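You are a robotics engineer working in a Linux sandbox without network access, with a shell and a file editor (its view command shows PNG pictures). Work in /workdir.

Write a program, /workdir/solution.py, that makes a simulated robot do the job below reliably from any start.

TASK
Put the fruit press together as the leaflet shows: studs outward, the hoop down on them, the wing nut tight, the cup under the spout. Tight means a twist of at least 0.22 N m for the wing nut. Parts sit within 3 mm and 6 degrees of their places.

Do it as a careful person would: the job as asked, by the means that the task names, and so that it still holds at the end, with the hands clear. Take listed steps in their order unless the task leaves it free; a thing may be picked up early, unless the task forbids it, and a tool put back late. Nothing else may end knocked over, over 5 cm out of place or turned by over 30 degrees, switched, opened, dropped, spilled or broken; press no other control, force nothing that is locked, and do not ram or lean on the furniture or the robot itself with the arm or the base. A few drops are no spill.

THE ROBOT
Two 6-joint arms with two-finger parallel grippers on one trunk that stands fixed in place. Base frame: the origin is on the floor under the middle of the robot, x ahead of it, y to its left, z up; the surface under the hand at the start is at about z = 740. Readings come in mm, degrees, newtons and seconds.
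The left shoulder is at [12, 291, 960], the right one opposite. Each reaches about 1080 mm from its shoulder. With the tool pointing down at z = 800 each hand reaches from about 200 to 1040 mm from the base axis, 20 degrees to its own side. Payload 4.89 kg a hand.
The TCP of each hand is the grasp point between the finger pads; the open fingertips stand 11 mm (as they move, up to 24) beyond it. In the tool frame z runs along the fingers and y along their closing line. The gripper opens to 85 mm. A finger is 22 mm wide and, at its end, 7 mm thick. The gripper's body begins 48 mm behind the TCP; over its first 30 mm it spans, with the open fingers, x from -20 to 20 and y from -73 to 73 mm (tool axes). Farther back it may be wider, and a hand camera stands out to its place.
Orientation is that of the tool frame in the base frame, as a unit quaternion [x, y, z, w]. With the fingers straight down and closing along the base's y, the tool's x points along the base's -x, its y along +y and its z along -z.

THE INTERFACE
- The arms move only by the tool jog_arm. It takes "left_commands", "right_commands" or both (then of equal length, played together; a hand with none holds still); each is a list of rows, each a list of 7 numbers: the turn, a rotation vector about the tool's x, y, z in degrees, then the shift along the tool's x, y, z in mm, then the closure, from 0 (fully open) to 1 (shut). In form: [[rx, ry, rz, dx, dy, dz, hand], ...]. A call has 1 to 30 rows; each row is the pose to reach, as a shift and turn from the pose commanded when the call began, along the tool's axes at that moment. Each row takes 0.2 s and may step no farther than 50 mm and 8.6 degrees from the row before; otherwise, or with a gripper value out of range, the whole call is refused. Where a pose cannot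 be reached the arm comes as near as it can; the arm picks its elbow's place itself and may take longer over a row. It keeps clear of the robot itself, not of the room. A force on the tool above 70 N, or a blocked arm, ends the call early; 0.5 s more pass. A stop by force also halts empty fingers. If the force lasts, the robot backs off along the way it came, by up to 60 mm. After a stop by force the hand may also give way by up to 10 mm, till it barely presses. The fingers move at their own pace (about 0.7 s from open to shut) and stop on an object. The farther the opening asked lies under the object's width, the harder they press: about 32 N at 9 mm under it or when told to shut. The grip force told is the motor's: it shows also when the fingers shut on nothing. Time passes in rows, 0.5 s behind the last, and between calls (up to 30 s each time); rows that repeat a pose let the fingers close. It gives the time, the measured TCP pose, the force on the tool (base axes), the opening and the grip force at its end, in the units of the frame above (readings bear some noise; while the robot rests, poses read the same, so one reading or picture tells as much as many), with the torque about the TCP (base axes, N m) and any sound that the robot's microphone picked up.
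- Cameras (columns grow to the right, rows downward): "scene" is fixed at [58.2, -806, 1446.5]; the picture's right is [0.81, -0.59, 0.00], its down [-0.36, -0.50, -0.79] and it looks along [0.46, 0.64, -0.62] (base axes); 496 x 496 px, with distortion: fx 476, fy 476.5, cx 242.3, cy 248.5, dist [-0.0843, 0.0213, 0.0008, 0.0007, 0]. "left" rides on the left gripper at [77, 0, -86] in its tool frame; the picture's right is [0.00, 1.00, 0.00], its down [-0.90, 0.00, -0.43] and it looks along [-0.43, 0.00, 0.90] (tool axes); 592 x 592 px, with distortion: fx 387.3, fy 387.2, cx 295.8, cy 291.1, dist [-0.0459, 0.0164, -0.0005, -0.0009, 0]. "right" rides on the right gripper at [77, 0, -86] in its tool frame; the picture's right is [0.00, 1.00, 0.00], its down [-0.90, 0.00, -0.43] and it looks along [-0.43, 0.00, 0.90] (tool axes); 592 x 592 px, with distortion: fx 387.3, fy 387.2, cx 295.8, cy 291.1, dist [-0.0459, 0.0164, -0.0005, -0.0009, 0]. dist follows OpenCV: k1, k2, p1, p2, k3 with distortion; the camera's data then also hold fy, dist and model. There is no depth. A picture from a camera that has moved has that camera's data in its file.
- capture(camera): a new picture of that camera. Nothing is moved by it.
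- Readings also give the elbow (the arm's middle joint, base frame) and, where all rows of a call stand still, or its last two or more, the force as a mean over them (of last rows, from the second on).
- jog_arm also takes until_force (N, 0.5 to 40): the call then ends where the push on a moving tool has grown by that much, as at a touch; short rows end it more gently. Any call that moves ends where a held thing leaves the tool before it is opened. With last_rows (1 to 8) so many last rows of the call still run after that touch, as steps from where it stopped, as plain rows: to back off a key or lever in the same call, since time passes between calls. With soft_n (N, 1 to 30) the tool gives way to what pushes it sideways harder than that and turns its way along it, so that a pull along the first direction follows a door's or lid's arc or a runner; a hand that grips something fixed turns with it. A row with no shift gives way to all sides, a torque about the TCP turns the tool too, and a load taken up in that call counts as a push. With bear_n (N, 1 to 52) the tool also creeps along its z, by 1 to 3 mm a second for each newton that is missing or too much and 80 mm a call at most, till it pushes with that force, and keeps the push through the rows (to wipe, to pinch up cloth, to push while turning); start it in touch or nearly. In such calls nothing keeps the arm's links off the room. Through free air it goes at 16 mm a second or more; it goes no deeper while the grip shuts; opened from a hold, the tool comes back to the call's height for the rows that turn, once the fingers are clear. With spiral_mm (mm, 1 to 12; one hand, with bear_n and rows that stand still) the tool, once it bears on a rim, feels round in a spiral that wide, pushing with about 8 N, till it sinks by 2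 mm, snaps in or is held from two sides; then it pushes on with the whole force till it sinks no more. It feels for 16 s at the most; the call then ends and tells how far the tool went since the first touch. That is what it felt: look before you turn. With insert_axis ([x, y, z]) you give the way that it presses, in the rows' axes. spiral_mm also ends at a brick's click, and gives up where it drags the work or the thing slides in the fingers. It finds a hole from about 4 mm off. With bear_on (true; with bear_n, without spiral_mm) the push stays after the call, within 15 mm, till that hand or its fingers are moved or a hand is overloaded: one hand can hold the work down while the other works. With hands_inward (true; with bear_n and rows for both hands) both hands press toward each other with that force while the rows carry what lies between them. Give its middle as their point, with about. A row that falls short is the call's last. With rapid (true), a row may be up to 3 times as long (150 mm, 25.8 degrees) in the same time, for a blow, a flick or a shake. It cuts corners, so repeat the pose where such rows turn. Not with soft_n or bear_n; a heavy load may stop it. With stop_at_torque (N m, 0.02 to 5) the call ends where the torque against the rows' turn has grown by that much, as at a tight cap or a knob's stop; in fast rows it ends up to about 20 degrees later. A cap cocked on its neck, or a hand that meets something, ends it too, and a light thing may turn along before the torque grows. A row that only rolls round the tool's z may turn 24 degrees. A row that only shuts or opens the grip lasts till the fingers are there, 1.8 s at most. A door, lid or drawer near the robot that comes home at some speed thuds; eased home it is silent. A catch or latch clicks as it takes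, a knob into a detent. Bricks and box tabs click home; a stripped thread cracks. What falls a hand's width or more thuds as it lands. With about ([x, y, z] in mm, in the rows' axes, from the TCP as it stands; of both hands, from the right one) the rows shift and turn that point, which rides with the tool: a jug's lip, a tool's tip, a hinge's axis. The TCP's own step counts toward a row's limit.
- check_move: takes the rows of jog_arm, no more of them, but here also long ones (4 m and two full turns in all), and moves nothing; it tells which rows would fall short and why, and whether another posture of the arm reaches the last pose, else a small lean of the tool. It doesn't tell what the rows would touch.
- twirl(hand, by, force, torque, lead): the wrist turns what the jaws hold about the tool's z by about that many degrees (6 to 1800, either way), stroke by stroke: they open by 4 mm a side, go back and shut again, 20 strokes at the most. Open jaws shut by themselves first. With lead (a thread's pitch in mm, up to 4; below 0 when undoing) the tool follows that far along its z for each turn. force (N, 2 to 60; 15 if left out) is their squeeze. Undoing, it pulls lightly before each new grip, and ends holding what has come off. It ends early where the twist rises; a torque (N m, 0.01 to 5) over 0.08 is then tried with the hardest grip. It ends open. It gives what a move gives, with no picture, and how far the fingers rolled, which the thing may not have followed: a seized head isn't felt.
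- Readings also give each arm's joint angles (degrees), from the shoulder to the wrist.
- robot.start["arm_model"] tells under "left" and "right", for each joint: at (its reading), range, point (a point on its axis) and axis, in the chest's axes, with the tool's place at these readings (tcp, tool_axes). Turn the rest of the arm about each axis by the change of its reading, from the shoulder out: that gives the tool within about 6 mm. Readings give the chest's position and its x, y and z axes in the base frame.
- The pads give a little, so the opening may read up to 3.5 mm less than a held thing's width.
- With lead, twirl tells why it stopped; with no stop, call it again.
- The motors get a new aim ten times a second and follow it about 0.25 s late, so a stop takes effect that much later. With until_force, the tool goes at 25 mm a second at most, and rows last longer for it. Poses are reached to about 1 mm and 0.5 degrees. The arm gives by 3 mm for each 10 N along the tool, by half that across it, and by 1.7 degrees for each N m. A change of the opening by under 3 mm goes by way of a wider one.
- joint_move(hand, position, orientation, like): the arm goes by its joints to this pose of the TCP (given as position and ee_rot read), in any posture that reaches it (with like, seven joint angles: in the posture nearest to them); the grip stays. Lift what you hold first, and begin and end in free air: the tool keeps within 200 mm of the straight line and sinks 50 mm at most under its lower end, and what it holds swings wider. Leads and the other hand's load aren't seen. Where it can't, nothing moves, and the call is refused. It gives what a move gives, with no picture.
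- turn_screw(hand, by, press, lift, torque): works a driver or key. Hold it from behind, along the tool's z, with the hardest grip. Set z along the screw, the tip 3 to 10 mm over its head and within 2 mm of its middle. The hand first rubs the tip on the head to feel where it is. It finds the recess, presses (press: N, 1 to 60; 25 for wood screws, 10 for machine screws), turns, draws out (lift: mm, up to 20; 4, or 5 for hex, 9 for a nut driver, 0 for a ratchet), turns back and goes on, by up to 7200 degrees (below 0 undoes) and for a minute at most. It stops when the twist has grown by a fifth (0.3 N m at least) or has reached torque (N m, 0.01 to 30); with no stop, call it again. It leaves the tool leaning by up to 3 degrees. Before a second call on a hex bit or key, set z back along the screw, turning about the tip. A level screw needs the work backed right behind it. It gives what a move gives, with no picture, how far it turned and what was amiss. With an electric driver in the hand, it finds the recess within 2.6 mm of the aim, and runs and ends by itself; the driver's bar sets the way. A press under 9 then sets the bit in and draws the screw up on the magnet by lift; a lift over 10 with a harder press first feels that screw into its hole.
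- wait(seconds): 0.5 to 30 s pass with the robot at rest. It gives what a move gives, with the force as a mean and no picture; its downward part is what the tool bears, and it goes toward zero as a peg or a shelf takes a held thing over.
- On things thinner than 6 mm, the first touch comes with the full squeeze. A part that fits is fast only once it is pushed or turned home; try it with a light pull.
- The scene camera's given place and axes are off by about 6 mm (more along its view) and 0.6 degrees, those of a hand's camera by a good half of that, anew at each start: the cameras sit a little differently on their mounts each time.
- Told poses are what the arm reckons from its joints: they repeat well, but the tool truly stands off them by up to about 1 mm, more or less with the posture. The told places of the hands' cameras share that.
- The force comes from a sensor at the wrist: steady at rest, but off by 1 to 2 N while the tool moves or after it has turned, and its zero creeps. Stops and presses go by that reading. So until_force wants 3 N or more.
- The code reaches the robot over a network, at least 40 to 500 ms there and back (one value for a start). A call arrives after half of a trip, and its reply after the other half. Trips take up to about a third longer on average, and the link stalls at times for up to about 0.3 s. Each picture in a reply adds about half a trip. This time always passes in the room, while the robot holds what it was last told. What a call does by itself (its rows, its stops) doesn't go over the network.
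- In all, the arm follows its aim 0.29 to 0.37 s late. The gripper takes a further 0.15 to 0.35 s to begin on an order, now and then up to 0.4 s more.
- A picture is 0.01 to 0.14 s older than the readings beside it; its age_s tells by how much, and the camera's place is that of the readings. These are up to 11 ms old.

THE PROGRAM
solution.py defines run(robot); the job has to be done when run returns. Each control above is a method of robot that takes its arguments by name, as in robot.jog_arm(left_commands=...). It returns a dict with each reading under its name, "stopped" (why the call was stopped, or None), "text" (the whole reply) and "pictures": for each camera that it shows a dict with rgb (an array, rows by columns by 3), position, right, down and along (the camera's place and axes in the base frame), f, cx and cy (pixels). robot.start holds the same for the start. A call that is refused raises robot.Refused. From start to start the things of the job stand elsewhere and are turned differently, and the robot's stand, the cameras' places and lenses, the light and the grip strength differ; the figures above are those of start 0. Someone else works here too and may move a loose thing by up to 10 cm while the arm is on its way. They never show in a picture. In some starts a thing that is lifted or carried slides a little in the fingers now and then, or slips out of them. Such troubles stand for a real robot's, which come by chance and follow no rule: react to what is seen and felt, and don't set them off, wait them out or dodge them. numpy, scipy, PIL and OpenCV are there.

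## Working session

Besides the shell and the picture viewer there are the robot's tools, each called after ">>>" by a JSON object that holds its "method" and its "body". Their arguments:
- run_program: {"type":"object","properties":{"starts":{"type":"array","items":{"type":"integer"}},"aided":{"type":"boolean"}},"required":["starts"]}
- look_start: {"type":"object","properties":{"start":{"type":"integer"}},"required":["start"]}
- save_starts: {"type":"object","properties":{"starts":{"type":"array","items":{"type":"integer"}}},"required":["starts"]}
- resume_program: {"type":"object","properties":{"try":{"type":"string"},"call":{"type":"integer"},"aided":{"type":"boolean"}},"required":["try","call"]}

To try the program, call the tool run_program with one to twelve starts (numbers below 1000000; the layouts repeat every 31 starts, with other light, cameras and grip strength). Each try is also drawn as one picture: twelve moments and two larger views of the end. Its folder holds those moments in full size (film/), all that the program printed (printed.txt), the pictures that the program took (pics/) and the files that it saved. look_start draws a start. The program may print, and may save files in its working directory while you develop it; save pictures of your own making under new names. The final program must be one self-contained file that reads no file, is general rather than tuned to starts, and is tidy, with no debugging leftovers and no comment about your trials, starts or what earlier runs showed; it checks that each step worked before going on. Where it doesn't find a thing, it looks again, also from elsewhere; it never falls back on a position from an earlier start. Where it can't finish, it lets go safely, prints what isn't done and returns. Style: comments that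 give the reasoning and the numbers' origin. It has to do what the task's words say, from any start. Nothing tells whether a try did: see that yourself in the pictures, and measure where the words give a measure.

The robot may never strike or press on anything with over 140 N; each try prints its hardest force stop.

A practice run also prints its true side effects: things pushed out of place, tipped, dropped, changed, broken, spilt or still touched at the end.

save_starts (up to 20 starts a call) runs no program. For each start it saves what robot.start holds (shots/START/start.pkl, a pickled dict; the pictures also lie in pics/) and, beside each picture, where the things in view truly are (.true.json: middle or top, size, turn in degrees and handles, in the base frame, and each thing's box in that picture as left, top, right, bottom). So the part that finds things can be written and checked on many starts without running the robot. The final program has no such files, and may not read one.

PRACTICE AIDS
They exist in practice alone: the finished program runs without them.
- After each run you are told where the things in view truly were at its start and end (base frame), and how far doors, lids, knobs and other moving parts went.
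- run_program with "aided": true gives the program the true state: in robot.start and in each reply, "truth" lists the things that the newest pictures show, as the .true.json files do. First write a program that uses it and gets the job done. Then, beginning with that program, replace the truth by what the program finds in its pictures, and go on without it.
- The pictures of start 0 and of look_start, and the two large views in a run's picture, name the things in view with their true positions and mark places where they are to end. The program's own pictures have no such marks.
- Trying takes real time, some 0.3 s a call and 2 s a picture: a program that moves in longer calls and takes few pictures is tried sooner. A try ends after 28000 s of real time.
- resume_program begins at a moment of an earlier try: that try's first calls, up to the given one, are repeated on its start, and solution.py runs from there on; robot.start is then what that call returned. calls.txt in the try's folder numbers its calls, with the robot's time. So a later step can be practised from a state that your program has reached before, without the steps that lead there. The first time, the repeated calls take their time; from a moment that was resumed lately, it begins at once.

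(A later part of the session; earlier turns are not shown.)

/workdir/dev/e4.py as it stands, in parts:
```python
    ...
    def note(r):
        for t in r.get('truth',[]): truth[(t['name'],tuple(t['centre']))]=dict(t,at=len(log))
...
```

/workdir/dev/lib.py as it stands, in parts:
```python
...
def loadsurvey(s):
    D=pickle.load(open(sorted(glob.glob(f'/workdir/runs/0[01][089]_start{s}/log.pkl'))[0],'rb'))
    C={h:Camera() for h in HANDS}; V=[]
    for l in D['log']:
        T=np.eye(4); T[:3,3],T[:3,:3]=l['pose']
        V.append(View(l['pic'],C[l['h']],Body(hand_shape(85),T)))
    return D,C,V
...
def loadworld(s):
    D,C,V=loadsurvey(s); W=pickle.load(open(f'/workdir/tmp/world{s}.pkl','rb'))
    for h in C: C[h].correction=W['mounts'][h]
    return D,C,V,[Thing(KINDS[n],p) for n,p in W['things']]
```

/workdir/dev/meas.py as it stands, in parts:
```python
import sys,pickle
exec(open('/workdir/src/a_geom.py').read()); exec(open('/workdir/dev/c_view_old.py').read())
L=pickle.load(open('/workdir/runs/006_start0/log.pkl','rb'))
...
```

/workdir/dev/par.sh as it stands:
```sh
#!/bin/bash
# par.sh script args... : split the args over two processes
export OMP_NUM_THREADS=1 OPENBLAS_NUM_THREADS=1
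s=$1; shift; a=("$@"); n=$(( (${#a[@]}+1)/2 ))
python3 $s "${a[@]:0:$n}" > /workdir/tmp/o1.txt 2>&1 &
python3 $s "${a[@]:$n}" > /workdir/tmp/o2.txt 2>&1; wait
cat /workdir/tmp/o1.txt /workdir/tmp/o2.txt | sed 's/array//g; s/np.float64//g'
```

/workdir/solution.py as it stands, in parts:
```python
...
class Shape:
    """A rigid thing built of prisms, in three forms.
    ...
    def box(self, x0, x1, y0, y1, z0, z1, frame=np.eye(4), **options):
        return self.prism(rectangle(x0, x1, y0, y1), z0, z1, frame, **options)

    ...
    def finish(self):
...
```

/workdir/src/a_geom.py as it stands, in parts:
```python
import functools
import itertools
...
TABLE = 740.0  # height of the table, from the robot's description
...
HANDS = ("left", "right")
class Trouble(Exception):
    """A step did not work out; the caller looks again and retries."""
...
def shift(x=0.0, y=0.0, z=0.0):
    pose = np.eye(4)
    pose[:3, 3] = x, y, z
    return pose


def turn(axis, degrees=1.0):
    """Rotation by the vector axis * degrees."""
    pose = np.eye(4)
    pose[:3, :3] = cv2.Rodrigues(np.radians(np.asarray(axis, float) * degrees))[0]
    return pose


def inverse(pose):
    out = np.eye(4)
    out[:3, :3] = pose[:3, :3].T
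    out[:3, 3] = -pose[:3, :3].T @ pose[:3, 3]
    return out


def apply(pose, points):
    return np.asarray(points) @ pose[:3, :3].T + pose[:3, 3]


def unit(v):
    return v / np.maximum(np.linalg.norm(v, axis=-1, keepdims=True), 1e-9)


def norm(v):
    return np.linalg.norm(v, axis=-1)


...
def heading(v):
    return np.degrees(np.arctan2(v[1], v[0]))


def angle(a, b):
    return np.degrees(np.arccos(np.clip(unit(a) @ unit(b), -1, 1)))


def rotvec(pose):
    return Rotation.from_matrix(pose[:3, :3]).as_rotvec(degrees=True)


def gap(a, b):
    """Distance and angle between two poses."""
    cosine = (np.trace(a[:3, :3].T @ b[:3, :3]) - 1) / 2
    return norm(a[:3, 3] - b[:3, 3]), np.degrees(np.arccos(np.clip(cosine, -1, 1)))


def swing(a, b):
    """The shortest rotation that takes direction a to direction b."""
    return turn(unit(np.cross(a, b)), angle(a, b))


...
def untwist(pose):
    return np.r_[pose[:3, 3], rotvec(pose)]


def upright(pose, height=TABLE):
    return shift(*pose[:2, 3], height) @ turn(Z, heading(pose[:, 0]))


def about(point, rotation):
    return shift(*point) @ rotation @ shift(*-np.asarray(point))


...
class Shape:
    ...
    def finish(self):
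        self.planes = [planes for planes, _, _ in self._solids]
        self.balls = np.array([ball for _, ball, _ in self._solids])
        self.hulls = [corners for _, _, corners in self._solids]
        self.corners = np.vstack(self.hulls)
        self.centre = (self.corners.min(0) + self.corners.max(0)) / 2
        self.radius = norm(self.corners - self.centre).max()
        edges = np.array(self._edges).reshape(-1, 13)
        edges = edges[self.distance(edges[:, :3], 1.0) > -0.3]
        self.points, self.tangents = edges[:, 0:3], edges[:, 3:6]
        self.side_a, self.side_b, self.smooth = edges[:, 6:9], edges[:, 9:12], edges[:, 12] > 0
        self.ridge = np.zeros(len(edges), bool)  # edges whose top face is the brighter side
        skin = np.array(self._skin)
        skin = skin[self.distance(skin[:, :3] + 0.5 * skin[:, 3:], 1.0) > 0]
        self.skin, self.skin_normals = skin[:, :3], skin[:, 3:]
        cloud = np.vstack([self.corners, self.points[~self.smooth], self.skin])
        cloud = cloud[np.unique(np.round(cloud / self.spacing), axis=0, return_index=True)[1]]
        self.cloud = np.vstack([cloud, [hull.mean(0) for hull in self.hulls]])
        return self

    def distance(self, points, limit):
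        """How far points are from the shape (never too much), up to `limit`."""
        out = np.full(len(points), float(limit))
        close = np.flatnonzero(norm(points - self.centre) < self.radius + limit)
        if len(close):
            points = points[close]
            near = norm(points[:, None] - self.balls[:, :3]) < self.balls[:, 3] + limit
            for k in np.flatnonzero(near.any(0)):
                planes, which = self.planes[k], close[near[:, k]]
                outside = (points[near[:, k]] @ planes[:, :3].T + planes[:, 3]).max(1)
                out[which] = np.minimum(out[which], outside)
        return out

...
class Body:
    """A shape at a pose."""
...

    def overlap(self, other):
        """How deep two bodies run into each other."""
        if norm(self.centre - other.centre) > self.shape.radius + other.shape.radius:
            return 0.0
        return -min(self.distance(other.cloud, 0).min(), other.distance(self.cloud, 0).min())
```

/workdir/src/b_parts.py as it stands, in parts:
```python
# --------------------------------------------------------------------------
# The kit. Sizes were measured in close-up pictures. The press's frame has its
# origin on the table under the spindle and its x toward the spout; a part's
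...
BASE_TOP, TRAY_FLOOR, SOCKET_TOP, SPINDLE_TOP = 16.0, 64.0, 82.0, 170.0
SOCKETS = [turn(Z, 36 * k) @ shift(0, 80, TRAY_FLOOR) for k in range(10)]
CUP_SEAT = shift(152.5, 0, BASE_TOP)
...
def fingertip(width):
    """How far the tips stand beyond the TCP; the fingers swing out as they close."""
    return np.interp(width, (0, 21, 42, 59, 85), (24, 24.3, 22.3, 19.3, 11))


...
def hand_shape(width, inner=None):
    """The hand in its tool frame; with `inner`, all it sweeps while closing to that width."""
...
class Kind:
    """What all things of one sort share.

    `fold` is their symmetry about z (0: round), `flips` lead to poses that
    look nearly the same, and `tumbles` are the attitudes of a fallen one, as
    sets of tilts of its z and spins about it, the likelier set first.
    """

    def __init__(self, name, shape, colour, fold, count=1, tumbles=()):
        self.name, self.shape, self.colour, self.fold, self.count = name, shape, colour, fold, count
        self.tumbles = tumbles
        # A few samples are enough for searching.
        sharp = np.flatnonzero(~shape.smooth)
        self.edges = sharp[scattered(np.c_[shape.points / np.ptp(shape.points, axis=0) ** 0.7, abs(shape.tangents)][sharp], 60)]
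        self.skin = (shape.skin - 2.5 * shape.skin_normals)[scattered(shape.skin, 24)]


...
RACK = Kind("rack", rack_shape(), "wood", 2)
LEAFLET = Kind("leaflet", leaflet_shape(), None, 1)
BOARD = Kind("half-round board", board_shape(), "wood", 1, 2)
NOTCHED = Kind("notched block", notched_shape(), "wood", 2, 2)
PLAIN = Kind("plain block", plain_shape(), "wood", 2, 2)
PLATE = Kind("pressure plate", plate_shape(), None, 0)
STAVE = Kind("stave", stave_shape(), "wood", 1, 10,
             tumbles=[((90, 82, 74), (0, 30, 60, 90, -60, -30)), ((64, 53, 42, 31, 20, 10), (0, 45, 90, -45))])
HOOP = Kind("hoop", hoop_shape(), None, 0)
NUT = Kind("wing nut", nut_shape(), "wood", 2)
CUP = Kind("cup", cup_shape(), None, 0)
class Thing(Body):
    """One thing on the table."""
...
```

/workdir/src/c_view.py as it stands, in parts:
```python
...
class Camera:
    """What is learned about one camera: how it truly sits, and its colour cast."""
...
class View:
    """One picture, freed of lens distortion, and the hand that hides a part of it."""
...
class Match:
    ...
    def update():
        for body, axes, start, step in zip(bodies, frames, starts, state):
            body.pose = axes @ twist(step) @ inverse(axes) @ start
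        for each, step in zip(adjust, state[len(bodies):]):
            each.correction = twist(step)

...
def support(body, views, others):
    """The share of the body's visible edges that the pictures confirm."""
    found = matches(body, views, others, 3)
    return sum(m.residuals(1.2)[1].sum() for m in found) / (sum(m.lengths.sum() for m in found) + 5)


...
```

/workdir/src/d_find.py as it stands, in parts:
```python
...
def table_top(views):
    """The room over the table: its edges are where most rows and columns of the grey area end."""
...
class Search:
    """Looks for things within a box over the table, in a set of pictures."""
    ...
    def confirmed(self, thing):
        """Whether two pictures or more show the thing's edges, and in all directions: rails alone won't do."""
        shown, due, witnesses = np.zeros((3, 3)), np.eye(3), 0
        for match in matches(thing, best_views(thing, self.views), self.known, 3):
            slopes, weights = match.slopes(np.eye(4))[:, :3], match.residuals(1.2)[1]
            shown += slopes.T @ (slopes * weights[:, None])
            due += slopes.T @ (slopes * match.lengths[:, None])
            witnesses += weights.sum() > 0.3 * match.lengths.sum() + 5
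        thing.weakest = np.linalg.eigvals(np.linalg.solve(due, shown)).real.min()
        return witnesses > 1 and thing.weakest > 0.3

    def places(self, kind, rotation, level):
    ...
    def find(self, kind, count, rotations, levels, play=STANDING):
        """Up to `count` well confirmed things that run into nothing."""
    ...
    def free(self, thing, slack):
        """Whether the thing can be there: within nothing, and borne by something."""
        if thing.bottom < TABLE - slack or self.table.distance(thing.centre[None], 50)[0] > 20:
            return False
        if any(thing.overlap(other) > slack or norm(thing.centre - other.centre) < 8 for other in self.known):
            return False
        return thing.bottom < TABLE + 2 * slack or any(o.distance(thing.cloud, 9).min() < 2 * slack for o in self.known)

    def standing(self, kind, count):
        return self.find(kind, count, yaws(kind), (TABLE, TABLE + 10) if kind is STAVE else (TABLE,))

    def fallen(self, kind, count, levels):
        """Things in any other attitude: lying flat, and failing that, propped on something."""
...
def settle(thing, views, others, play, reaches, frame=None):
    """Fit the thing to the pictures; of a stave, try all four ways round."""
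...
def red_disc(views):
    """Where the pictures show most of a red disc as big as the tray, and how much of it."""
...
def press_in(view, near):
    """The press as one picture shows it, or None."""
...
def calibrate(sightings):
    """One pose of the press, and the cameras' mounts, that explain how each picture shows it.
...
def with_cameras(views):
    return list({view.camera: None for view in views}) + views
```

```bash
cd /workdir; cat > src/e_arm.py <<'E'
# --------------------------------------------------------------------------
# The arms
# --------------------------------------------------------------------------

DOWN = turn(Y, 180)  # the fingers straight down, closing along y
OPEN = 85.0
CAMERA_AT = np.array([77.0, 0, -86])
# Link lengths, read from robot.start["arm_model"].
UPPER_ARM, FOREARM, WRIST_OFFSET, WRIST_LINK, TOOL_LENGTH = 425.0, 392.2, 134.0, 100.0, 242.0
LINK_RADIUS = 68.0  # balls this big, around the joints, hold all of the forearm and the wrist
ROW, ROW_TURN = 45.0, 8.0  # a little under what one row may step
TOUCH = 4.0  # N; the force reads up to 2 N off while the tool moves


def line(start, end, step=ROW, degrees=ROW_TURN):
    """Poses along the straight way, without the first."""
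    distance, turned = gap(start, end)
    count = int(max(distance / step, turned / degrees)) + 1
    change = rotvec(inverse(start) @ end)
    return [shift(*(end - start)[:3, 3] * k / count) @ start @ turn(change, k / count) for k in range(1, count + 1)]


class Arm:
    """One arm with its hand and camera: what it reaches, and its simplest moves."""

    def __init__(self, robot, name):
        self.robot, self.name = robot, name
        self.side = 1 if name == "left" else -1
        self.base = np.add(robot.start["chest position"], robot.start["arm_model"][name]["point"][0])
        self.camera = Camera()
        self.read(robot.start)
        self.opening = min(self.width, OPEN)  # the width last asked for
        self.load = self.hold = None  # the thing it holds, and its pose in the tool frame

    def read(self, reply):
        self.pose = shift(*reply[self.name + "_position"])
        self.pose[:3, :3] = Rotation.from_quat(reply[self.name + "_ee_rot"]).as_matrix()
        self.width = reply[self.name + "_width"]
        self.force, self.torque = (np.array(reply[f"{self.name}_wrist_{k}"]) for k in ("force", "torque"))
        self.stopped = reply["stopped"]

    def posture(self, pose):
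        """The arm's pan, its wrist's reach and height, and the hand's pitch, lean and roll."""
        wrist = pose[:3, 3] - TOOL_LENGTH * pose[:3, 2] - self.base
        out = np.sqrt(max(wrist[0] ** 2 + wrist[1] ** 2 - WRIST_OFFSET ** 2, 1.0))
        pan = heading(wrist) + self.side * np.degrees(np.arctan2(WRIST_OFFSET, out))
        axes = turn(Z, -pan) @ pose @ DOWN
        pitch, roll = np.arctan2(axes[0, 2], axes[2, 2]), np.arctan2(axes[1, 0], axes[1, 1])
        lean = -np.arcsin(np.clip(axes[1, 2], -1, 1))
        return np.array([pan, out - WRIST_LINK * np.cos(pitch), wrist[2] + WRIST_LINK * np.sin(pitch),
                         *np.degrees([pitch, lean, roll])])

    def tool(self, posture):
        pan, out, up, pitch, lean, roll = posture
        return (shift(*self.base) @ turn(Z, pan) @ shift(out, -self.side * WRIST_OFFSET, up) @ turn(Y, pitch)
                @ shift(WRIST_LINK) @ turn(X, lean) @ turn(Z, roll) @ DOWN @ shift(z=TOOL_LENGTH))

    def slack(self, pose):
        """How far, in mm or degrees, the pose lies within the joints' ranges."""
        pan, out, up, pitch, lean, roll = self.posture(pose)
        stretch = np.hypot(out, up)
        return min(UPPER_ARM + FOREARM - 4 - stretch, stretch - 172, out - 40, 173 - abs(roll),
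                   120 - abs(pan), 75 - abs(lean), 100 - abs(pitch + 20))

    def joints(self, pose):
        """Points along the forearm and the wrist; the elbow is always up."""
        pan, out, up, pitch, _, _ = self.posture(pose)
        stretch = np.hypot(out, up)
        cosine = (UPPER_ARM ** 2 + stretch ** 2 - FOREARM ** 2) / (2 * UPPER_ARM * stretch)
        rise = np.arctan2(up, out) + np.arccos(np.clip(cosine, -1, 1))
        forearm = np.linspace(UPPER_ARM * np.array([np.cos(rise), 0, np.sin(rise)]), (out, 0, up), 6)
        wrist = [(out, -self.side * WRIST_OFFSET * k, up) for k in (0.5, 1)]
        return np.vstack([apply(shift(*self.base) @ turn(Z, pan), np.vstack([forearm, wrist])),
                          apply(pose, -TOOL_LENGTH * Z)])

    def sweep(self, start, end):
        """Poses from start to end that change the posture evenly, so that no joint meets its stop."""
        first, last = self.posture(start), self.posture(end)
        for count in itertools.count(len(line(start, end))):
            poses = [self.tool(posture) for posture in np.linspace(first, last, count + 1)]
            if all(distance < ROW and turned < ROW_TURN for distance, turned in map(gap, poses, poses[1:])):
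                return poses[1:]

    def jog(self, poses, **options):
        """Play the poses as rows, and tell whether the hand got to the last.

        Rows count from the pose last commanded, but are reckoned here from the
        one measured: so each call makes up for the error of the one before.
        """
        closure = 1 - self.opening / OPEN
        for first in range(0, len(poses), 21):  # so few rows turn by less than 180 degrees
            batch = poses[first:first + 21]
            steps = [inverse(self.pose) @ pose for pose in batch + batch[-1:]]
            rows = [np.r_[rotvec(step), step[:3, 3], closure].round(4).tolist() for step in steps]
            self.read(self.robot.jog_arm(**{self.name + "_commands": rows}, **options))
            if self.load:
                self.load.pose = self.pose @ self.hold
            distance, turned = gap(self.pose, batch[-1])
            if self.stopped or distance > 12 or turned > 3:
                return False
        return True

    def follow(self, poses, **options):
        if not self.jog(poses, **options):
            raise Trouble(f"the {self.name} arm stopped short: {self.stopped}")

    def move(self, pose, step=ROW, **options):
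        self.follow(line(self.pose, pose, step), **options)

    def fingers(self, opening):
        self.opening = float(np.clip(opening, 0, OPEN))
        self.read(self.robot.jog_arm(**{self.name + "_commands": [[0] * 6 + [1 - self.opening / OPEN]]}))

    def hand(self, pose=None):
        return Body(hand_shape(round(self.width)), self.pose if pose is None else pose)

    def look(self):
        return View(self.robot.capture(camera=self.name)["pictures"][self.name], self.camera, self.hand())
E
python - <<'E'
import re
p='/workdir/src/a_geom.py'; s=open(p).read()
s=s[:s.index('    def overlap(self, other):')]+'''    def clearance(self, other, limit):
        """The gap between two bodies, up to `limit`; below zero, how deep they run into each other."""
        if norm(self.centre - other.centre) > self.shape.radius + other.shape.radius + limit:
            return limit
        between = inverse(self.pose) @ other.pose
        return min(self.shape.distance(apply(between, other.shape.cloud), limit).min(),
                   other.shape.distance(apply(inverse(between), self.shape.cloud), limit).min())
'''
s=s.replace('''        self.centre = (self.corners.min(0) + self.corners.max(0)) / 2
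''','''        self.centre, self.size = (self.corners.min(0) + self.corners.max(0)) / 2, np.ptp(self.corners, axis=0)
''')
s=s.replace("close = np.flatnonzero(norm(points - self.centre) < self.radius + limit)","close = np.flatnonzero(np.all(abs(points - self.centre) < self.size / 2 + limit, 1))")
open(p,'w').write(s)
p='/workdir/src/d_find.py'; s=open(p).read()
s=s.replace("thing.overlap(other) > slack","thing.clearance(other, 0) < -slack")
s=s.replace('''        thing.weakest = np.linalg.eigvals(np.linalg.solve(due, shown)).real.min()
        return witnesses > 1 and thing.weakest > 0.3
''','''        weakest = np.linalg.eigvals(np.linalg.solve(due, shown)).real.min()
        return witnesses > 1 and (weakest > 0.3 or thing.kind in (LEAFLET, RACK))
''')
s=re.sub(r"        self.rejected = .*\n","",s)
open(p,'w').write(s)
p='/workdir/src/b_parts.py'; s=open(p).read()
s=s.replace('''    `fold` is their symmetry about z (0: round), `flips` lead to poses that
    look nearly the same, and `tumbles` are the attitudes of a fallen one, as
    sets of tilts of its z and spins about it, the likelier set first.
''','''    `fold` is their symmetry about z (0: round). `tumbles` are the attitudes of
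    a fallen one, as sets of tilts of its z and spins about it, the likelier first.
''')
s+='''        self.seat = None  # its place in the press, once it is there
'''
open(p,'w').write(s)
E
cat > src/f_bench.py <<'E'
# --------------------------------------------------------------------------
# The bench: what is known to be where, and how to get about and look
# --------------------------------------------------------------------------

LOOSE = (HOOP, PLATE, CUP, RACK, BOARD, PLAIN, NOTCHED, STAVE, NUT)  # the least mistakable first
MARGIN = 18.0  # mm kept from everything on a long move; it ends up to 3 mm off and rounds its corners
# Where to look, from the spindle, and with which yaw and pitch: the table's
# front half is seen about three times over, from different sides.
SURVEY = [(-190, 40, -40, 22), (-150, 260, -100, 28), (70, 260, -25, 20), (50, 460, 25, 20),
          (-140, 400, 90, 28), (-170, 470, 0, 15), (-170, 230, 15, 15),
          (-190, -140, -20, 15), (70, -300, 25, 18), (60, -500, -25, 18), (-100, -380, -80, 25), (-170, -460, 10, 15)]


def viewpoint(target, distance, yaw, pitch):
    """The tool's pose that shows the target a little above the open fingers."""
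    return (shift(*target) @ turn(Z, yaw) @ turn(Y, -pitch) @ shift(z=distance) @ turn(Y, 15) @ DOWN
            @ shift(*-CAMERA_AT))


class Bench:
    def __init__(self, robot):
        self.robot = robot
        self.arms = [Arm(robot, name) for name in HANDS]
        self.things = []
        self.table = self.press = None
        self.middle = np.zeros(3)  # where the press roughly is

    def all(self, kind):
        return [thing for thing in self.things if thing.kind is kind]

    def loose(self, kind):
        return [thing for thing in self.all(kind) if not thing.seat]

    def other(self, arm):
        return self.arms[arm is self.arms[0]]

    # ---- getting about

    def clearance(self, arm, pose, bodies, ignore=None, limit=MARGIN):
        """How far the bodies, and the arm with its tool at the pose, stay from the things and the walls."""
        joints = arm.joints(pose)
        idle = self.other(arm)
        gaps = [limit, joints[:, 2].min() - LINK_RADIUS - TABLE,
                norm(joints[:, None] - idle.joints(idle.pose)).min() - 2 * LINK_RADIUS]
        if self.table:  # a wall may stand right behind the table, and 100 mm beside it
            low, high = self.table.shape.corners.min(0), self.table.shape.corners.max(0)
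            wrist = joints[-4:]
            gaps.append(np.min([high[0] - wrist[:, 0], high[1] + 95 - wrist[:, 1], wrist[:, 1] - low[1] + 95]) - LINK_RADIUS)
        for thing in self.things + [idle.hand()]:
            if thing is not ignore:
                gaps += [body.clearance(thing, limit) for body in bodies]
                near = joints[thing.distance(joints, LINK_RADIUS + limit) < LINK_RADIUS + limit]
                gaps += [norm(thing.cloud - joint).min() - LINK_RADIUS for joint in near]
        return min(gaps)

    def roomy(self, arm, pose):
        """Whether the arm, with what it holds, can pass through the pose at speed."""
        bodies = [Body(hand_shape(OPEN, 0), pose)]
        if arm.load:
            bodies = [arm.hand(pose), Body(arm.load.shape, pose @ arm.hold)]
        return (arm.slack(pose) > 0 and min(body.bottom for body in bodies) > TABLE + MARGIN
                and self.clearance(arm, pose, bodies, arm.load) >= MARGIN)

    def raised(self, arm, pose, height):
        """The pose lifted to the height, leaning toward the shoulder if it is out of reach otherwise."""
        pose = shift(z=max(0, height - pose[2, 3])) @ pose
        across = unit(np.cross(pose[:3, 3] - arm.base, Z))
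        leaning = (about(pose[:3, 3], turn(across, lean)) @ pose for lean in range(0, 25, 2))
        return next((each for each in leaning if arm.slack(each) > 0), pose)

    def route(self, arm, goal):
        """Poses that lead up, across as low as there is room, and down to the goal."""
        start = arm.pose
        low = min(start[2, 3], goal[2, 3])
        for height in np.arange(low, TABLE + 480, 20):
            first, last = (self.raised(arm, pose, height) for pose in (start, goal))
            across = arm.sweep(first, last)
            halfway = [line(a, b, gap(a, b)[0] * 0.6 + 0.01)[0] for a, b in zip([first] + across, across)]
            if all(self.roomy(arm, pose) for pose in halfway + across[:-1]):
                up = line(start, first, 25) + [first] if gap(start, first)[0] > 1 else []
                down = [last] + line(last, goal, 25) if gap(last, goal)[0] > 1 else []
                return up + across, down
        raise Trouble(f"no free way for the {arm.name} arm")

    def travel(self, arm, goal):
        """Go to the goal through free air. One arm works at a time; the other waits aside."""
        self.park(self.other(arm))
        for poses in self.route(arm, goal):
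            arm.follow(poses)

    def park(self, arm):
        aside = shift(400, self.middle[1] / 2 + 520 * arm.side, TABLE + 360) @ DOWN
        if gap(arm.pose, aside)[0] > 40:
            for poses in self.route(arm, aside):
                arm.follow(poses)

    # ---- looking

    def look_at(self, arm, target, distance, yaw, pitch):
        """A picture of the target, from as near the wished direction as the arm can get."""
        def direction(turned, pitched):
            return (turn(Z, turned) @ turn(Y, -pitched))[:3, 2]

        def misfit(option):
            farther, turned, pitched = option
            return angle(direction(yaw, pitch), direction(turned, pitched)) + 0.15 * abs(turned - yaw) + abs(farther - distance) / 10

        options = itertools.product(distance * np.array([1, 0.85, 1.2]), yaw + np.arange(-180, 180, 10), range(5, 56, 5))
        for option in sorted(options, key=misfit):
            pose = viewpoint(target, *option)
            if arm.slack(pose) > 8 and self.roomy(arm, pose):
                arm.opening = OPEN
                self.travel(arm, pose)
                return arm.look()
        raise Trouble("no viewpoint is in reach")

    def arm_for(self, point):
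        return self.arms[int(point[1] < self.middle[1])]

    def find_press(self):
        """Find the press by its red tray, and learn from it how the hands' cameras truly sit."""
        scene, views, sightings = Camera(), [], []
        for attempt in range(3):
            overview = [View(self.robot.capture(camera="scene")["pictures"]["scene"], scene)]
            self.middle = red_disc(overview + [arm.look() for arm in self.arms])[0]
            for arm in self.arms[::-1]:
                for yaw, pitch in ((70, 35), (0, 12), (-90, 30)):
                    views.append(self.look_at(arm, self.middle, 330 + 60 * attempt, arm.side * yaw, pitch))
                    sightings.append((views[-1], press_in(views[-1], red_disc(views[-1:])[0])))
            sightings = [(view, press) for view, press in sightings if press]
            # Someone may have moved it meanwhile: only what agrees with the last sighting counts.
            sightings = [(view, press) for view, press in sightings if np.all(np.less(gap(press.pose, sightings[-1][1].pose), (18, 3)))]
            if all(sum(view.camera is arm.camera for view, _ in sightings) > 1 for arm in self.arms):
                self.press = calibrate(sightings)
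                self.things.append(self.press)
                return [view for view, _ in sightings]
        raise Trouble("the press is not to be seen")

    def survey(self, attempt=0):
        """Pictures of the whole table; each attempt takes them from other sides."""
        targets = [(self.press.pose[:3, 3] + (x, y, 25), yaw, pitch) for x, y, yaw, pitch in SURVEY]
        return [self.look_at(self.arm_for(target), target, 450 - 60 * (attempt % 2), yaw + 50 * attempt * (-1) ** k, pitch)
                for k, (target, yaw, pitch) in enumerate(targets)]

    def explore(self):
        views = self.find_press() + self.survey()
        fit([self.press], views, [], STANDING, (6, 4, 3), adjust=with_cameras(views))
        self.table = table_top(views)
        low, high = self.table.shape.corners.min(0), self.table.shape.corners.max(0)
        # The leaflet stands behind the press and faces the robot.
        spindle = self.press.pose[:3, 3]
        behind = Search(views, self.things, spindle + (100, -240, 0), spindle + (320, 240, 0), self.table)
        self.things += behind.find(LEAFLET, 1, [turn(Z, yaw) for yaw in np.arange(-24, 24.1, 1.5)], [TABLE])
        self.gather(views, (low[0] - 24, low[1], TABLE + 2), (high[0] - 100, high[1], TABLE + 116))
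        kit = [thing for thing in self.things if thing.kind is not LEAFLET]
        fit(kit, views, kit, STANDING, (4, 3), adjust=with_cameras(views))

    def missing(self):
        return [(kind, kind.count - len(self.all(kind))) for kind in LOOSE if kind.count > len(self.all(kind))]

    def gather(self, views, low, high):
        """Search a box for the things that are missing."""
        search = Search(views, self.things, low, high, self.table)
        for kind, count in self.missing():
            self.things += search.standing(kind, count)
        for kind, count in self.missing():
            self.things += search.fallen(kind, count, (TABLE, TABLE + 10))
E
cat > src/g_plan.py <<'E'
# --------------------------------------------------------------------------
# Choosing a part, a hand and a grip
# --------------------------------------------------------------------------

Grip = collections.namedtuple("Grip", "frame width cost")  # the tool's pose in the part's frame
End = collections.namedtuple("End", "cost thing pose opening")  # one end of a move; the pose is the part's
Move = collections.namedtuple("Move", "cost arm grip pick place")

# For each kind: the axis along which it can be pinched, its width there, and places for the fingertips.
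BLOCK_PINCHES = [(X, 24, [(0, y, z) for y in (0, 22, -22, 34, -34, 44, -44) for z in (16.5, 21)])]
PINCHES = {
    BOARD: [(X, 29.4, [(0, y, z) for y in (30, 34) for z in (16, 19, 23)]), (Y, 15.1, [(0, 29.85, 16), (0, 29.85, 21)])],
    NOTCHED: BLOCK_PINCHES,
    PLAIN: BLOCK_PINCHES,
    PLATE: [(Y, 32, [(0, 0, 8), (0, 0, 11), (0, 0, 13.5)])],
    STAVE: [(Y, 9.8, [(0, 0, 79), (0, 0, 86)]), (X, 31.4, [(0, y, 80) for y in (0, 2.4, -2.4, 4.6, -4.6)])],
    HOOP: [(Y, 3, [(0, 89.1, 7), (0, 89.1, 10)])],
    NUT: [(Y, 24.6, [(0, 0, 4), (0, 0, 8)])],
    CUP: [(Y, 56, [(0, 0, 15)])],
}
PAD = np.array(list(itertools.product(np.linspace(-10, 10, 9), np.arange(-36, 0, 2.5))))


@functools.lru_cache(None)
def grips(kind):
    """All pinches from all sides; a small patch under the pads, or one far off the middle, costs more."""
    part, found = Body(kind.shape, np.eye(4)), []
    for axis, width, tips in PINCHES[kind]:
        for tip, tilt in itertools.product(tips, range(0, 360, 15)):
            frame = shift(*tip) @ swing(Y, axis) @ turn(Y, tilt)
            patch = PAD[part.distance(apply(frame, np.insert(PAD, 1, width / 2, 1)), 1) < 0.8]
            frame = frame @ shift(z=-fingertip(width))
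            if len(patch) > 5:
                cost = 40 / norm(patch.std(0)) + norm((tip - part.centre)[:2]) / 15
                found += [Grip(each, width, cost) for each in (frame, frame @ turn(Z, 180))
                          if part.clearance(Body(hand_shape(round(width + 5)), each), 2) > 1.2]
    return found


def alike(kind, pose):
    """The poses in which a thing is just the same."""
    return [pose @ turn(Z, yaw) for yaw in np.arange(0, 360, 360 / (kind.fold or 20))]


def away(tool):
    """The steepest way for the open fingers to leave what is between them."""
    return unit(Z - tool[2, 1] * tool[:3, 1])


class Planner:
    def __init__(self, bench):
        self.bench = bench

    @staticmethod
    def strain(arm, tool):
        """What it costs the arm to work at a pose: it is best upright and well within its ranges."""
        if tool[2, 2] > -0.45:
            return np.inf
        slack = min(arm.slack(tool), arm.slack(shift(z=50) @ tool))
        far = max(0, arm.side * (arm.base[1] - tool[1, 3])) / 200
        return (angle(tool[:3, 2], -Z) / 15) ** 2 + 60 / slack + far if slack > 5 else np.inf

    def crowding(self, arm, grip, tool, thing, gaps):
        """What the things around cost a hand that opens by one of the gaps, and the best opening."""
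        best = np.inf, 0
        for side_gap in gaps:
            opening = min(round(grip.width + 2 * side_gap), OPEN)
            hand = Body(hand_shape(opening, round(grip.width)), tool)
            above = [Body(hand_shape(opening), shift(*k * away(tool)) @ tool) for k in (25, 55)]
            if hand.bottom > TABLE + 1:
                room = self.bench.clearance(arm, tool, [hand] + above, thing, 12)
                if room > 1.2:
                    best = min(best, (30 / room + 2 * gaps[0] / side_gap, opening))
                if room > side_gap:
                    break
        return best

    def best_end(self, arm, grip, options, gaps, budget):
        """The cheapest of (strain, thing, pose), if one costs less than the budget."""
        best = None
        for strain, thing, pose in options:
            if strain + 4.5 < budget:
                crowding, opening = self.crowding(arm, grip, pose @ grip.frame, thing, gaps)
                if strain + crowding < budget:
                    budget, best = strain + crowding, End(strain + crowding, thing, pose, opening)
        return best

    def best_move(self, things, goals):
        """The cheapest way for one hand to take one of the things to one of the goals, or None."""
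        kind = things[0].kind
        picks = [(thing, pose) for thing in things for pose in alike(kind, thing.pose)]
        places = [(None, pose) for goal in goals for pose in alike(kind, goal)]
        candidates = []
        for arm, grip in itertools.product(self.bench.arms, grips(kind)):
            ends = []
            for options in (places, picks):
                ends.append(sorted(((self.strain(arm, pose @ grip.frame), thing, pose) for thing, pose in options),
                                   key=lambda each: each[0]))
                if ends[-1][0][0] == np.inf:
                    break
            else:
                candidates.append((grip.cost + ends[0][0][0] + ends[1][0][0], arm, grip, *ends))
        # Clearances take long to reckon, so they are found only for what may still turn out best.
        best, least = None, 1000.0
        for bound, arm, grip, place_options, pick_options in sorted(candidates, key=lambda each: each[0]):
            if bound + 9 > least:
                break
            place = self.best_end(arm, grip, place_options, (4, 2), least - grip.cost - pick_options[0][0] - 4.5)
            pick = place and self.best_end(arm, grip, pick_options, (10, 4.5), least - grip.cost - place.cost)
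            if pick:
                least = grip.cost + pick.cost + place.cost
                best = Move(least, arm, grip, pick, place)
        return best
E
cat > src/h_job.py <<'E'
# --------------------------------------------------------------------------
# The job
# --------------------------------------------------------------------------

class Seat:
    """Where a part belongs in the press.

    `rim` is how far above its seat the part can first catch on something, and
    `aside` is where it comes down, in its own axes, to pass what overhangs.
    """

    def __init__(self, kind, pose, rim, aside=(0, 0)):
        self.kind, self.pose, self.rim, self.aside = kind, pose, rim, aside


# The leaflet's steps, in its order.
STEPS = [
    [Seat(BOARD, turn(Z, yaw) @ shift(0, 0.5, TRAY_FLOOR), 18, (0, 12)) for yaw in (0, 180)],
    [Seat(NOTCHED, shift(x, 0, 78), 14, (x / 5, 0)) for x in (-28, 28)],
    [Seat(PLAIN, turn(Z, 90) @ shift(x, 0, 104), 8, (x / 5, 0)) for x in (28, -28)],
    [Seat(PLATE, shift(z=138), SPINDLE_TOP - 138)],
    [Seat(STAVE, socket, SOCKET_TOP - TRAY_FLOOR) for socket in SOCKETS],
    [Seat(HOOP, shift(z=130), 32)],
    [Seat(NUT, shift(z=156), SPINDLE_TOP - 156)],
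    [Seat(CUP, CUP_SEAT, 4.5, (22, 0))],
]
# How far a held part may be off, in the tool's axes: flat pads leave it free to slide and to turn between them.
HELD = (1.5, 0.8, 0.5, 0.3, 1.0, 0.4)
SLID = (5, 1.0, 5, 0.6, 6.0, 0.6)
PECKS = [(0, 0), (1, 0), (-1, 0), (0, 1), (0, -1), (1, 1), (-1, -1), (1, -1), (-1, 1)]


class Job:
    def __init__(self, robot):
        self.bench = Bench(robot)
        self.planner = Planner(self.bench)

    def pick(self, move):
        bench, arm, thing = self.bench, move.arm, move.pick.thing
        thing.pose = move.pick.pose
        tool = thing.pose @ move.grip.frame
        arm.opening = OPEN
        bench.travel(arm, shift(*55 * away(tool)) @ tool)
        view = arm.look()
        settle(thing, [view], bench.things, STANDING, (10, 4, 3))
        note("pick", thing.kind.name, untwist(inverse(move.pick.pose) @ thing.pose)[[0, 1, 5]], thing.support, thing.lead)
        if thing.support < 0.3:
            bench.things.remove(thing)
            raise Trouble(f"the {thing.kind.name} is not where it was")
        tool = thing.pose @ move.grip.frame
        arm.fingers(move.pick.opening)
        arm.move(shift(*28 * away(tool)) @ tool, 15)
        arm.move(tool, 4, until_force=TOUCH)
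        arm.fingers(move.grip.width - 10)
        note("  width", arm.width, move.grip.width)
        if not -4.5 < arm.width - move.grip.width < 2 or arm.width < 0.5:
            raise Trouble(f"the fingers missed the {thing.kind.name}")
        # The closing fingers centre the part between them.
        off = apply(inverse(arm.pose), tool[:3, 3])
        arm.load, arm.hold = thing, shift(off[0], 0, off[2]) @ inverse(move.grip.frame)
        arm.move(shift(z=20) @ arm.pose, 7)

    def sight_press(self, view):
        bench, press = self.bench, self.bench.press
        before = press.pose
        press.pose = upright(press.pose)
        fit([press], [view], bench.things, (4, 4, 0.7, 0.12, 0.12, 3), (8, 4, 3))
        press.support = support(press, [view], bench.things)
        note("  press", untwist(inverse(before) @ press.pose), press.support)
        for thing in bench.things:
            if thing.seat:
                thing.pose = press.pose @ inverse(before) @ thing.pose

    def sight_load(self, arm, view):
        thing, expected = arm.load, arm.pose @ arm.hold
        out = []
        for play, reaches in ((SLID, (16, 6, 3)), (HELD, (6, 4, 3))):
            thing.pose = expected
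            fit([thing], [view], self.bench.things, play, reaches, arm.pose @ shift(z=15))
            thing.support = support(thing, [view], self.bench.things)
            out += [untwist(shift(z=-15) @ inverse(arm.pose) @ thing.pose @ inverse(arm.hold) @ shift(z=15)), thing.support]
        note("  load", *out)
        arm.hold = inverse(arm.pose) @ thing.pose

    def insert(self, move, seat):
        bench, arm, press, thing = self.bench, move.arm, self.bench.press, move.arm.load
        spin = inverse(press.pose @ seat.pose) @ move.place.pose

        def tool(x, y, z):
            return press.pose @ seat.pose @ shift(x, y, z) @ spin @ inverse(arm.hold)

        bench.travel(arm, tool(*seat.aside, seat.rim + 16))
        view = arm.look()
        self.sight_press(view)
        self.sight_load(arm, view)
        if any(seat.aside):
            arm.move(tool(*seat.aside, seat.rim + 3), 5)
        for x, y in PECKS:
            if seat.kind is not CUP:
                arm.follow(line(arm.pose, tool(x, y, seat.rim + 9), 5) + [tool(x, y, seat.rim + 5)])
            arm.move(tool(x, y, seat.rim + 2.5), 5)
            e = (arm.pose - tool(x, y, seat.rim + 2.5))[:3, 3]
            f = arm.force
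            arm.jog(line(arm.pose, tool(x, y, -2.5), max(1.3, (seat.rim + 5) / 20)), until_force=TOUCH)
            height = arm.pose[2, 3] - tool(x, y, 0)[2, 3]
            note("  peck", x, y, e, (arm.pose - tool(x, y, 0))[:3, 3], arm.force - f)
            if height < min(seat.rim / 2, 4):
                break
            arm.move(shift(z=3) @ arm.pose)
        else:
            raise Trouble(f"the {thing.kind.name} does not go in")
        arm.fingers(move.place.opening)
        arm.load = None
        arm.move(shift(z=50) @ arm.pose, 12)
        arm.fingers(OPEN)
        view = arm.look()
        self.sight_press(view)
        goal = thing.pose = press.pose @ seat.pose @ spin
        fit([thing], [view], bench.things, (2, 2, 0.5, 1, 1, 3), (8, 4, 3))
        thing.support = support(thing, [view], bench.things)
        note("  sits", untwist(inverse(goal) @ thing.pose), thing.support)
        thing.seat = seat

    def install(self, seat):
        bench = self.bench
        move = self.planner.best_move(bench.loose(seat.kind), [bench.press.pose @ seat.pose])
        if move is None:
            raise Trouble(f"no grip takes a {seat.kind.name} to its place")
        self.pick(move)
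        self.insert(move, seat)

    def work(self):
        bench = self.bench
        if not bench.things:
            bench.explore()
        for seats in STEPS[:5]:
            # The farthest first: it leaves the hand least choice.
            for seat in sorted(seats, key=lambda seat: -apply(bench.press.pose @ seat.pose, seat.kind.shape.centre)[0]):
                if not any(thing.seat is seat for thing in bench.things):
                    snapshot(self)
                    self.install(seat)
        snapshot(self)


def run(robot):
    job = Job(robot)
    job.work()
E
sed -i 's/^import functools/import collections\nimport functools/' src/a_geom.py
cat > tmp/pl.py <<'E'
exec(open('/workdir/dev/lib.py').read())
class R: pass
for s in sys.argv[1:]:
    D,C,V,W=loadworld(s); r=R(); r.start=D['start']
    job=Job(r); b=job.bench; b.things=W; b.press=W[0]; b.table=table_top(V); b.middle=W[0].pose[:3,3]
    print('start',s)
    for seats in STEPS:
        for seat in sorted(seats, key=lambda seat: -apply(b.press.pose @ seat.pose, seat.kind.shape.centre)[0]):
            for a in b.arms: a.pose=shift(400, b.middle[1] / 2 + 520 * a.side, TABLE + 360) @ DOWN; a.load=None
            t0=time.time()
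            if not b.loose(seat.kind): print(' missing',seat.kind.name); continue
            m=job.planner.best_move(b.loose(seat.kind),[b.press.pose@seat.pose])
            if m is None: print(' NONE',seat.kind.name,'%.1f'%(time.time()-t0)); continue
            t1=time.time(); a=m.arm; T0=m.pick.pose@m.grip.frame; T1=m.place.pose@m.grip.frame
            try:
                r1=b.route(a,shift(z=55)@T0); a.pose=shift(z=20)@T0; a.load=m.pick.thing; a.hold=inverse(m.grip.frame); a.width=m.grip.width
                r2=b.route(a,shift(z=seat.rim+16)@T1); h=round(r2[0][-1][2,3]-TABLE)
            except Trouble as e: h=e
            print(' ',seat.kind.name[:7],a.name[0],'c%.0f'%m.cost,m.grip.width,apply(m.grip.frame,fingertip(m.grip.width)*Z).round(),'tilt %.0f %.0f'%(angle(T0[:3,2],-Z),angle(T1[:3,2],-Z)),'open',m.pick.opening,m.place.opening,'h',h,'t %.1f %.1f'%(t1-t0,time.time()-t1),flush=True)
            m.pick.thing.pose=m.place.pose; m.pick.thing.seat=seat
E
dev/par.sh tmp/pl.py 0 6
```

```text
start 0
  half-ro r c22 29.4 [ 0. 34. 16.] tilt 0 0 open 49 37 h 240 t 0.4 0.2
  half-ro l c27 29.4 [ 0. 30. 19.] tilt 15 15 open 49 37 h 242 t 0.2 0.4
  notched r c22 24 [ 0. 34. 21.] tilt 0 0 open 44 32 h 205 t 0.9 0.2
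  notched r c23 24 [ 0. 34. 21.] tilt 0 0 open 44 32 h 245 t 0.6 0.2
  plain b r c20 24 [ 0. 44. 21.] tilt 0 0 open 44 32 h 245 t 0.6 0.2
  plain b r c21 24 [ 0. 44. 21.] tilt 0 0 open 44 32 h 245 t 0.4 0.1
  pressur r c25 32 [0. 0. 8.] tilt 0 0 open 52 40 h 231 t 0.5 0.2
  stave l c19 9.8 [ 0.  0. 79.] tilt 0 0 open 30 18 h 223 t 0.3 0.1
  stave l c19 9.8 [ 0.  0. 86.] tilt 0 0 open 30 18 h 290 t 0.2 0.2
  stave l c19 9.8 [ 0.  0. 86.] tilt 0 0 open 30 18 h 250 t 0.2 0.1
  stave l c20 9.8 [ 0.  0. 86.] tilt 0 0 open 30 18 h 310 t 0.1 0.2
  stave l c19 9.8 [ 0.  0. 86.] tilt 0 0 open 30 18 h 230 t 0.1 0.1
  stave l c20 9.8 [ 0.  0. 86.] tilt 0 0 open 30 18 h 300 t 0.1 0.1
  stave l c20 9.8 [ 0.  0. 86.] tilt 0 0 open 30 18 h 290 t 0.1 0.2
  stave l c21 9.8 [ 0.  0. 86.] tilt 0 0 open 30 18 h 290 t 0.1 0.1
  stave l c20 9.8 [ 0.  0. 86.] tilt 0 0 open 30 18 h 310 t 0.1 0.2
  stave l c21 9.8 [ 0.  0. 79.] tilt 0 0 open 30 18 h 283 t 0.0 0.3
 NONE hoop 4.6
  wing nu r c26 24.6 [0. 0. 8.] tilt 0 0 open 45 33 h 218 t 0.2 0.2
  cup r c26 56 [ 0.  0. 15.] tilt 0 0 open 76 64 h 135 t 0.6 0.3
start 6
 NONE half-round board 0.4
  half-ro r c27 29.4 [ 0. 30. 19.] tilt 15 15 open 49 37 h 242 t 0.1 0.4
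  notched r c25 24 [  0. -34.  21.] tilt 15 15 open 44 32 h 244 t 0.5 0.2
  notched r c24 24 [  0. -34.  21.] tilt 15 15 open 44 32 h 164 t 0.2 0.1
  plain b r c35 24 [ 0. 44. 16.] tilt 30 30 open 44 32 h 237 t 0.3 0.3
  plain b r c24 24 [  0. -34.  21.] tilt 15 15 open 44 32 h 244 t 0.2 0.2
  pressur r c29 32 [ 0.  0. 14.] tilt 15 15 open 52 40 h 236 t 0.3 0.1
  stave r c32 31.4 [ 0.  2. 80.] tilt 30 30 open 51 39 h 280 t 0.2 0.2
  stave l c42 9.8 [ 0.  0. 86.] tilt 45 45 open 30 18 h 263 t 0.1 0.2
  stave r c35 9.8 [ 0.  0. 86.] tilt 30 30 open 30 18 h 307 t 0.0 0.2
  stave l c30 9.8 [ 0.  0. 86.] tilt 30 30 open 30 18 h 227 t 0.0 0.1
  stave r c44 9.8 [ 0.  0. 79.] tilt 45 45 open 30 18 h 296 t 0.0 0.2
  stave l c25 9.8 [ 0.  0. 86.] tilt 15 15 open 30 18 h 289 t 0.1 0.1
  stave r c25 9.8 [ 0.  0. 86.] tilt 0 0 open 30 18 h 300 t 0.2 0.2
  stave r c26 9.8 [ 0.  0. 86.] tilt 15 15 open 30 18 h 289 t 0.1 0.2
  stave l c28 9.8 [ 0.  0. 79.] tilt 30 30 open 30 18 h 300 t 0.0 0.1
  stave l c25 9.8 [ 0.  0. 79.] tilt 15 15 open 30 18 h 302 t 0.0 0.3
 NONE hoop 0.5
  wing nu r c46 24.6 [0. 0. 8.] tilt 30 30 open 45 33 h 249 t 0.2 0.2
  cup r c26 56 [ 0.  0. 15.] tilt 0 0 open 76 64 h 135 t 1.0 0.1
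```

```bash
cd /workdir; python - <<'E'
p='/workdir/src/g_plan.py'; s=open(p).read()
s=s.replace("""    BOARD: [(X, 29.4, [(0, y, z) for y in (30, 34) for z in (16, 19, 23)]), (Y, 15.1, [(0, 29.85, 16), (0, 29.85, 21)])],
""","""    BOARD: [(X, 29.4, [(0, y, z) for y in (30, 34) for z in (16, 19, 21.5, 23.5)]),
            (Y, 15.1, [(x, 29.85, z) for x in (0, 8, -8, 46.5, -46.5) for z in (16, 19, 21.5, 23.5)])],
""")
open(p,'w').write(s)
E
cat > dev/z_dev.py <<'E'

# ================= DEV ONLY
import pickle as _pk, time as _tm, os as _os, sys as _sys, traceback as _tb
np.set_printoptions(suppress=True, precision=1, linewidth=200)
cv2.setNumThreads(1)
_N=[0]; _LOG=[]; _CLK=[0.]; _QUIET=[True]
def _fmt(x):
    if isinstance(x,(float,np.floating)): return '%.2f'%x
    if isinstance(x,np.ndarray): return '['+' '.join('%.1f'%v for v in x.ravel()).replace('-0.0','0').replace('0.0','0')+']' if 0 else '['+' '.join('%g'%(round(float(v),1)+0) for v in x.ravel())+']'
    return str(x)
def note(*a):
    t='%d '%_N[0]+' '.join(map(_fmt,a))
    if _QUIET[0]: open('notes.txt','a').write(t+'\n')
    else: print(t)
def snapshot(job):
    if not _QUIET[0]: return
    b=job.bench; seats=[s for ss in STEPS for s in ss]
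    _pk.dump(dict(things=[(t.kind.name,t.pose,seats.index(t.seat) if t.seat else None,t.lead) for t in b.things],table=b.table.shape.corners,middle=b.middle,
        cams=[(a.camera.correction,a.camera.casts) for a in b.arms]),open('snap%d.pkl'%_N[0],'wb'))
    note('snap t=%.0f'%_CLK[0])
def restore(job,fn):
    d=_pk.load(open(fn,'rb')); b=job.bench; seats=[s for ss in STEPS for s in ss]
    K={k.name:k for k in list(globals().values()) if isinstance(k,Kind)}
    for n,p,s,l in d['things']:
        t=Thing(K[n],p); t.seat=None if s is None else seats[s]; t.lead=l; b.things.append(t)
    b.press=b.things[0]; lo,hi=d['table'].min(0),d['table'].max(0); b.middle=d['middle']
    b.table=Body(Shape(200).box(lo[0],hi[0],lo[1],hi[1],lo[2],hi[2]).finish(),np.eye(4))
    for a,(c,k) in zip(b.arms,d['cams']): a.camera.correction,a.camera.casts=c,k
def _strip(r):
    r=dict(r)
    if r.get('pictures'): r['pictures']={k:{a:b for a,b in v.items() if a!='rgb'} for k,v in r['pictures'].items()}
    return r
class _Rec:
    def __init__(s,robot):
        s._r=robot; s.start=robot.start; s.Refused=robot.Refused; s._f=open('log.pkl','wb'); _pk.dump(('start',{},_strip(s.start)),s._f)
    def __getattr__(s,name):
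        def call(**kw):
            try: r=getattr(s._r,name)(**kw)
            except s.Refused as e: note('REFUSED',name,e); _pk.dump((name,kw,str(e)),s._f); raise
            _N[0]+=1; _CLK[0]=r.get('clock',_CLK[0]); s.last=r
            _pk.dump((name,kw,_strip(r)),s._f); s._f.flush()
            if r.get('stopped') and 'until_force' not in kw and 'stop_at_torque' not in kw: note('STOPPED',r['stopped'])
            return r
        return call
_run=run
def run(robot):
    t0=_tm.time(); c0=_tm.process_time(); robot=_Rec(robot)
    try:
        if 'experiment' in globals(): experiment(robot)
        else: _run(robot)
    except Exception: note('EXC',_tb.format_exc()[-900:]); print(_tb.format_exc()[-300:])
    note('END real %.0f cpu %.0f clock %.0f'%(_tm.time()-t0,_tm.process_time()-c0,_CLK[0]))
E
cat > dev/build.sh <<'E'
#!/bin/bash
# dev build: src + recorder (+ experiment file)
cd /workdir; { for f in src/[a-z]_*.py; do cat $f; echo; echo; done; cat dev/z_dev.py; [ -n "$1" ] && cat "$@"; } > solution.py; python -m py_compile solution.py && python -m pyflakes solution.py 2>/dev/null | head
E
chmod +x dev/build.sh
cat >> dev/lib.py <<'E'
exec(compile(open('/workdir/dev/z_dev.py').read(),'z_dev','exec')); _QUIET[0]=False
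np.set_printoptions(suppress=True,precision=2,linewidth=160)
def rundir(r): return sorted(glob.glob(f'/workdir/runs/{r}*'),key=len)[0] if not os.path.isdir(r) else r
def readlog(r):
    f=open(rundir(r)+'/log.pkl','rb'); L=[]
    while 1:
        try: L.append(pickle.load(f))
        except EOFError: return [l for l in L if not isinstance(l[2],str)]
def withpics(r,n,reply):
    reply=dict(reply)
    if reply.get('pictures'): reply['pictures']={k:dict(v,rgb=cv2.imread(rundir(r)+'/pics/%03d_%s.png'%(n,k))[:,:,::-1]) for k,v in reply['pictures'].items()}
    return reply
class EndOfLog(BaseException): pass
class Replay:
    """Gives back the recorded replies from call n on, whatever is asked."""
    class Refused(Exception): pass
    def __init__(s,r,n=0,stop=None):
        s.r=r; s.L=readlog(r); _N[0]=n; s.stop=stop or len(s.L)-1
        s.start={}
        for l in s.L[:n+1]: s.start.update(l[2])
    def __getattr__(s,name):
        def call(**kw):
            if _N[0]>=s.stop or s.L[_N[0]+1][0]!=name: raise EndOfLog(_N[0],name)
            _N[0]+=1; return withpics(s.r,_N[0],s.L[_N[0]][2])
        return call
def snaps(r): return sorted(int(os.path.basename(f)[4:-4]) for f in glob.glob(rundir(r)+'/snap*.pkl'))
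def jobat(r,n,stop=None):
    k=max(x for x in snaps(r) if x<=n); job=Job(Replay(r,k,stop)); restore(job,rundir(r)+'/snap%d.pkl'%k); return job
def viewat(r,n,job=None):
    job=job or jobat(r,max(n,snaps(r)[0])); L=readlog(r); rep=withpics(r,n,L[n][2]); h=list(rep['pictures'])[0]; a=job.bench.arms[HANDS.index(h)]
    st={}
    for l in L[:n+1]: st.update(l[2])
    a.read(st); return View(rep['pictures'][h],a.camera,a.hand())
E
dev/build.sh; python tmp/pl.py 6 | head -3
```

```text
start 6
  half-ro r c48 15.1 [ 8. 30. 22.] tilt 30 30 open 35 19 h 242 t 1.0 0.2
 NONE half-round board 0.1Traceback (most recent call last):
  File "/workdir/tmp/pl.py", line 19, in <module>
    print(' ',seat.kind.name[:7],a.name[0],'c%.0f'%m.cost,m.grip.width,apply(m.grip.frame,fingertip(m.grip.width)*Z).round(),'tilt %.0f %.0f'%(angle(T0[:3,2],-Z),angle(T1[:3,2],-Z)),'open',m.pick.opening,m.place.opening,'h',h,'t %.1f %.1f'%(t1-t0,time.time()-t1),flush=True)
    ~~~~~^^^^^^^^^^^^^^^^^^^^^^^^^^^^^^^^^^^^^^^^^^^^^^^^^^^^^^^^^^^^^^^^^^^^^^^^^^^^^^^^^^^^^^^^^^^^^^^^^^^^^^^^^^^^^^^^^^^^^^^^^^^^^^^^^^^^^^^^^^^^^^^^^^^^^^^^^^^^^^^^^^^^^^^^^^^^^^^^^^^^^^^^^^^^^^^^^^^^^^^^^^^^^^^^^^^^^^^^^^^^^^^^^^^^^^^^^^^^^^^^^^^^^^^^^^^^^^^^^^^^^^^^^
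BrokenPipeError: [Errno 32] Broken pipe
Exception ignored on flushing sys.stdout:
BrokenPipeError: [Errno 32] Broken pipe
```

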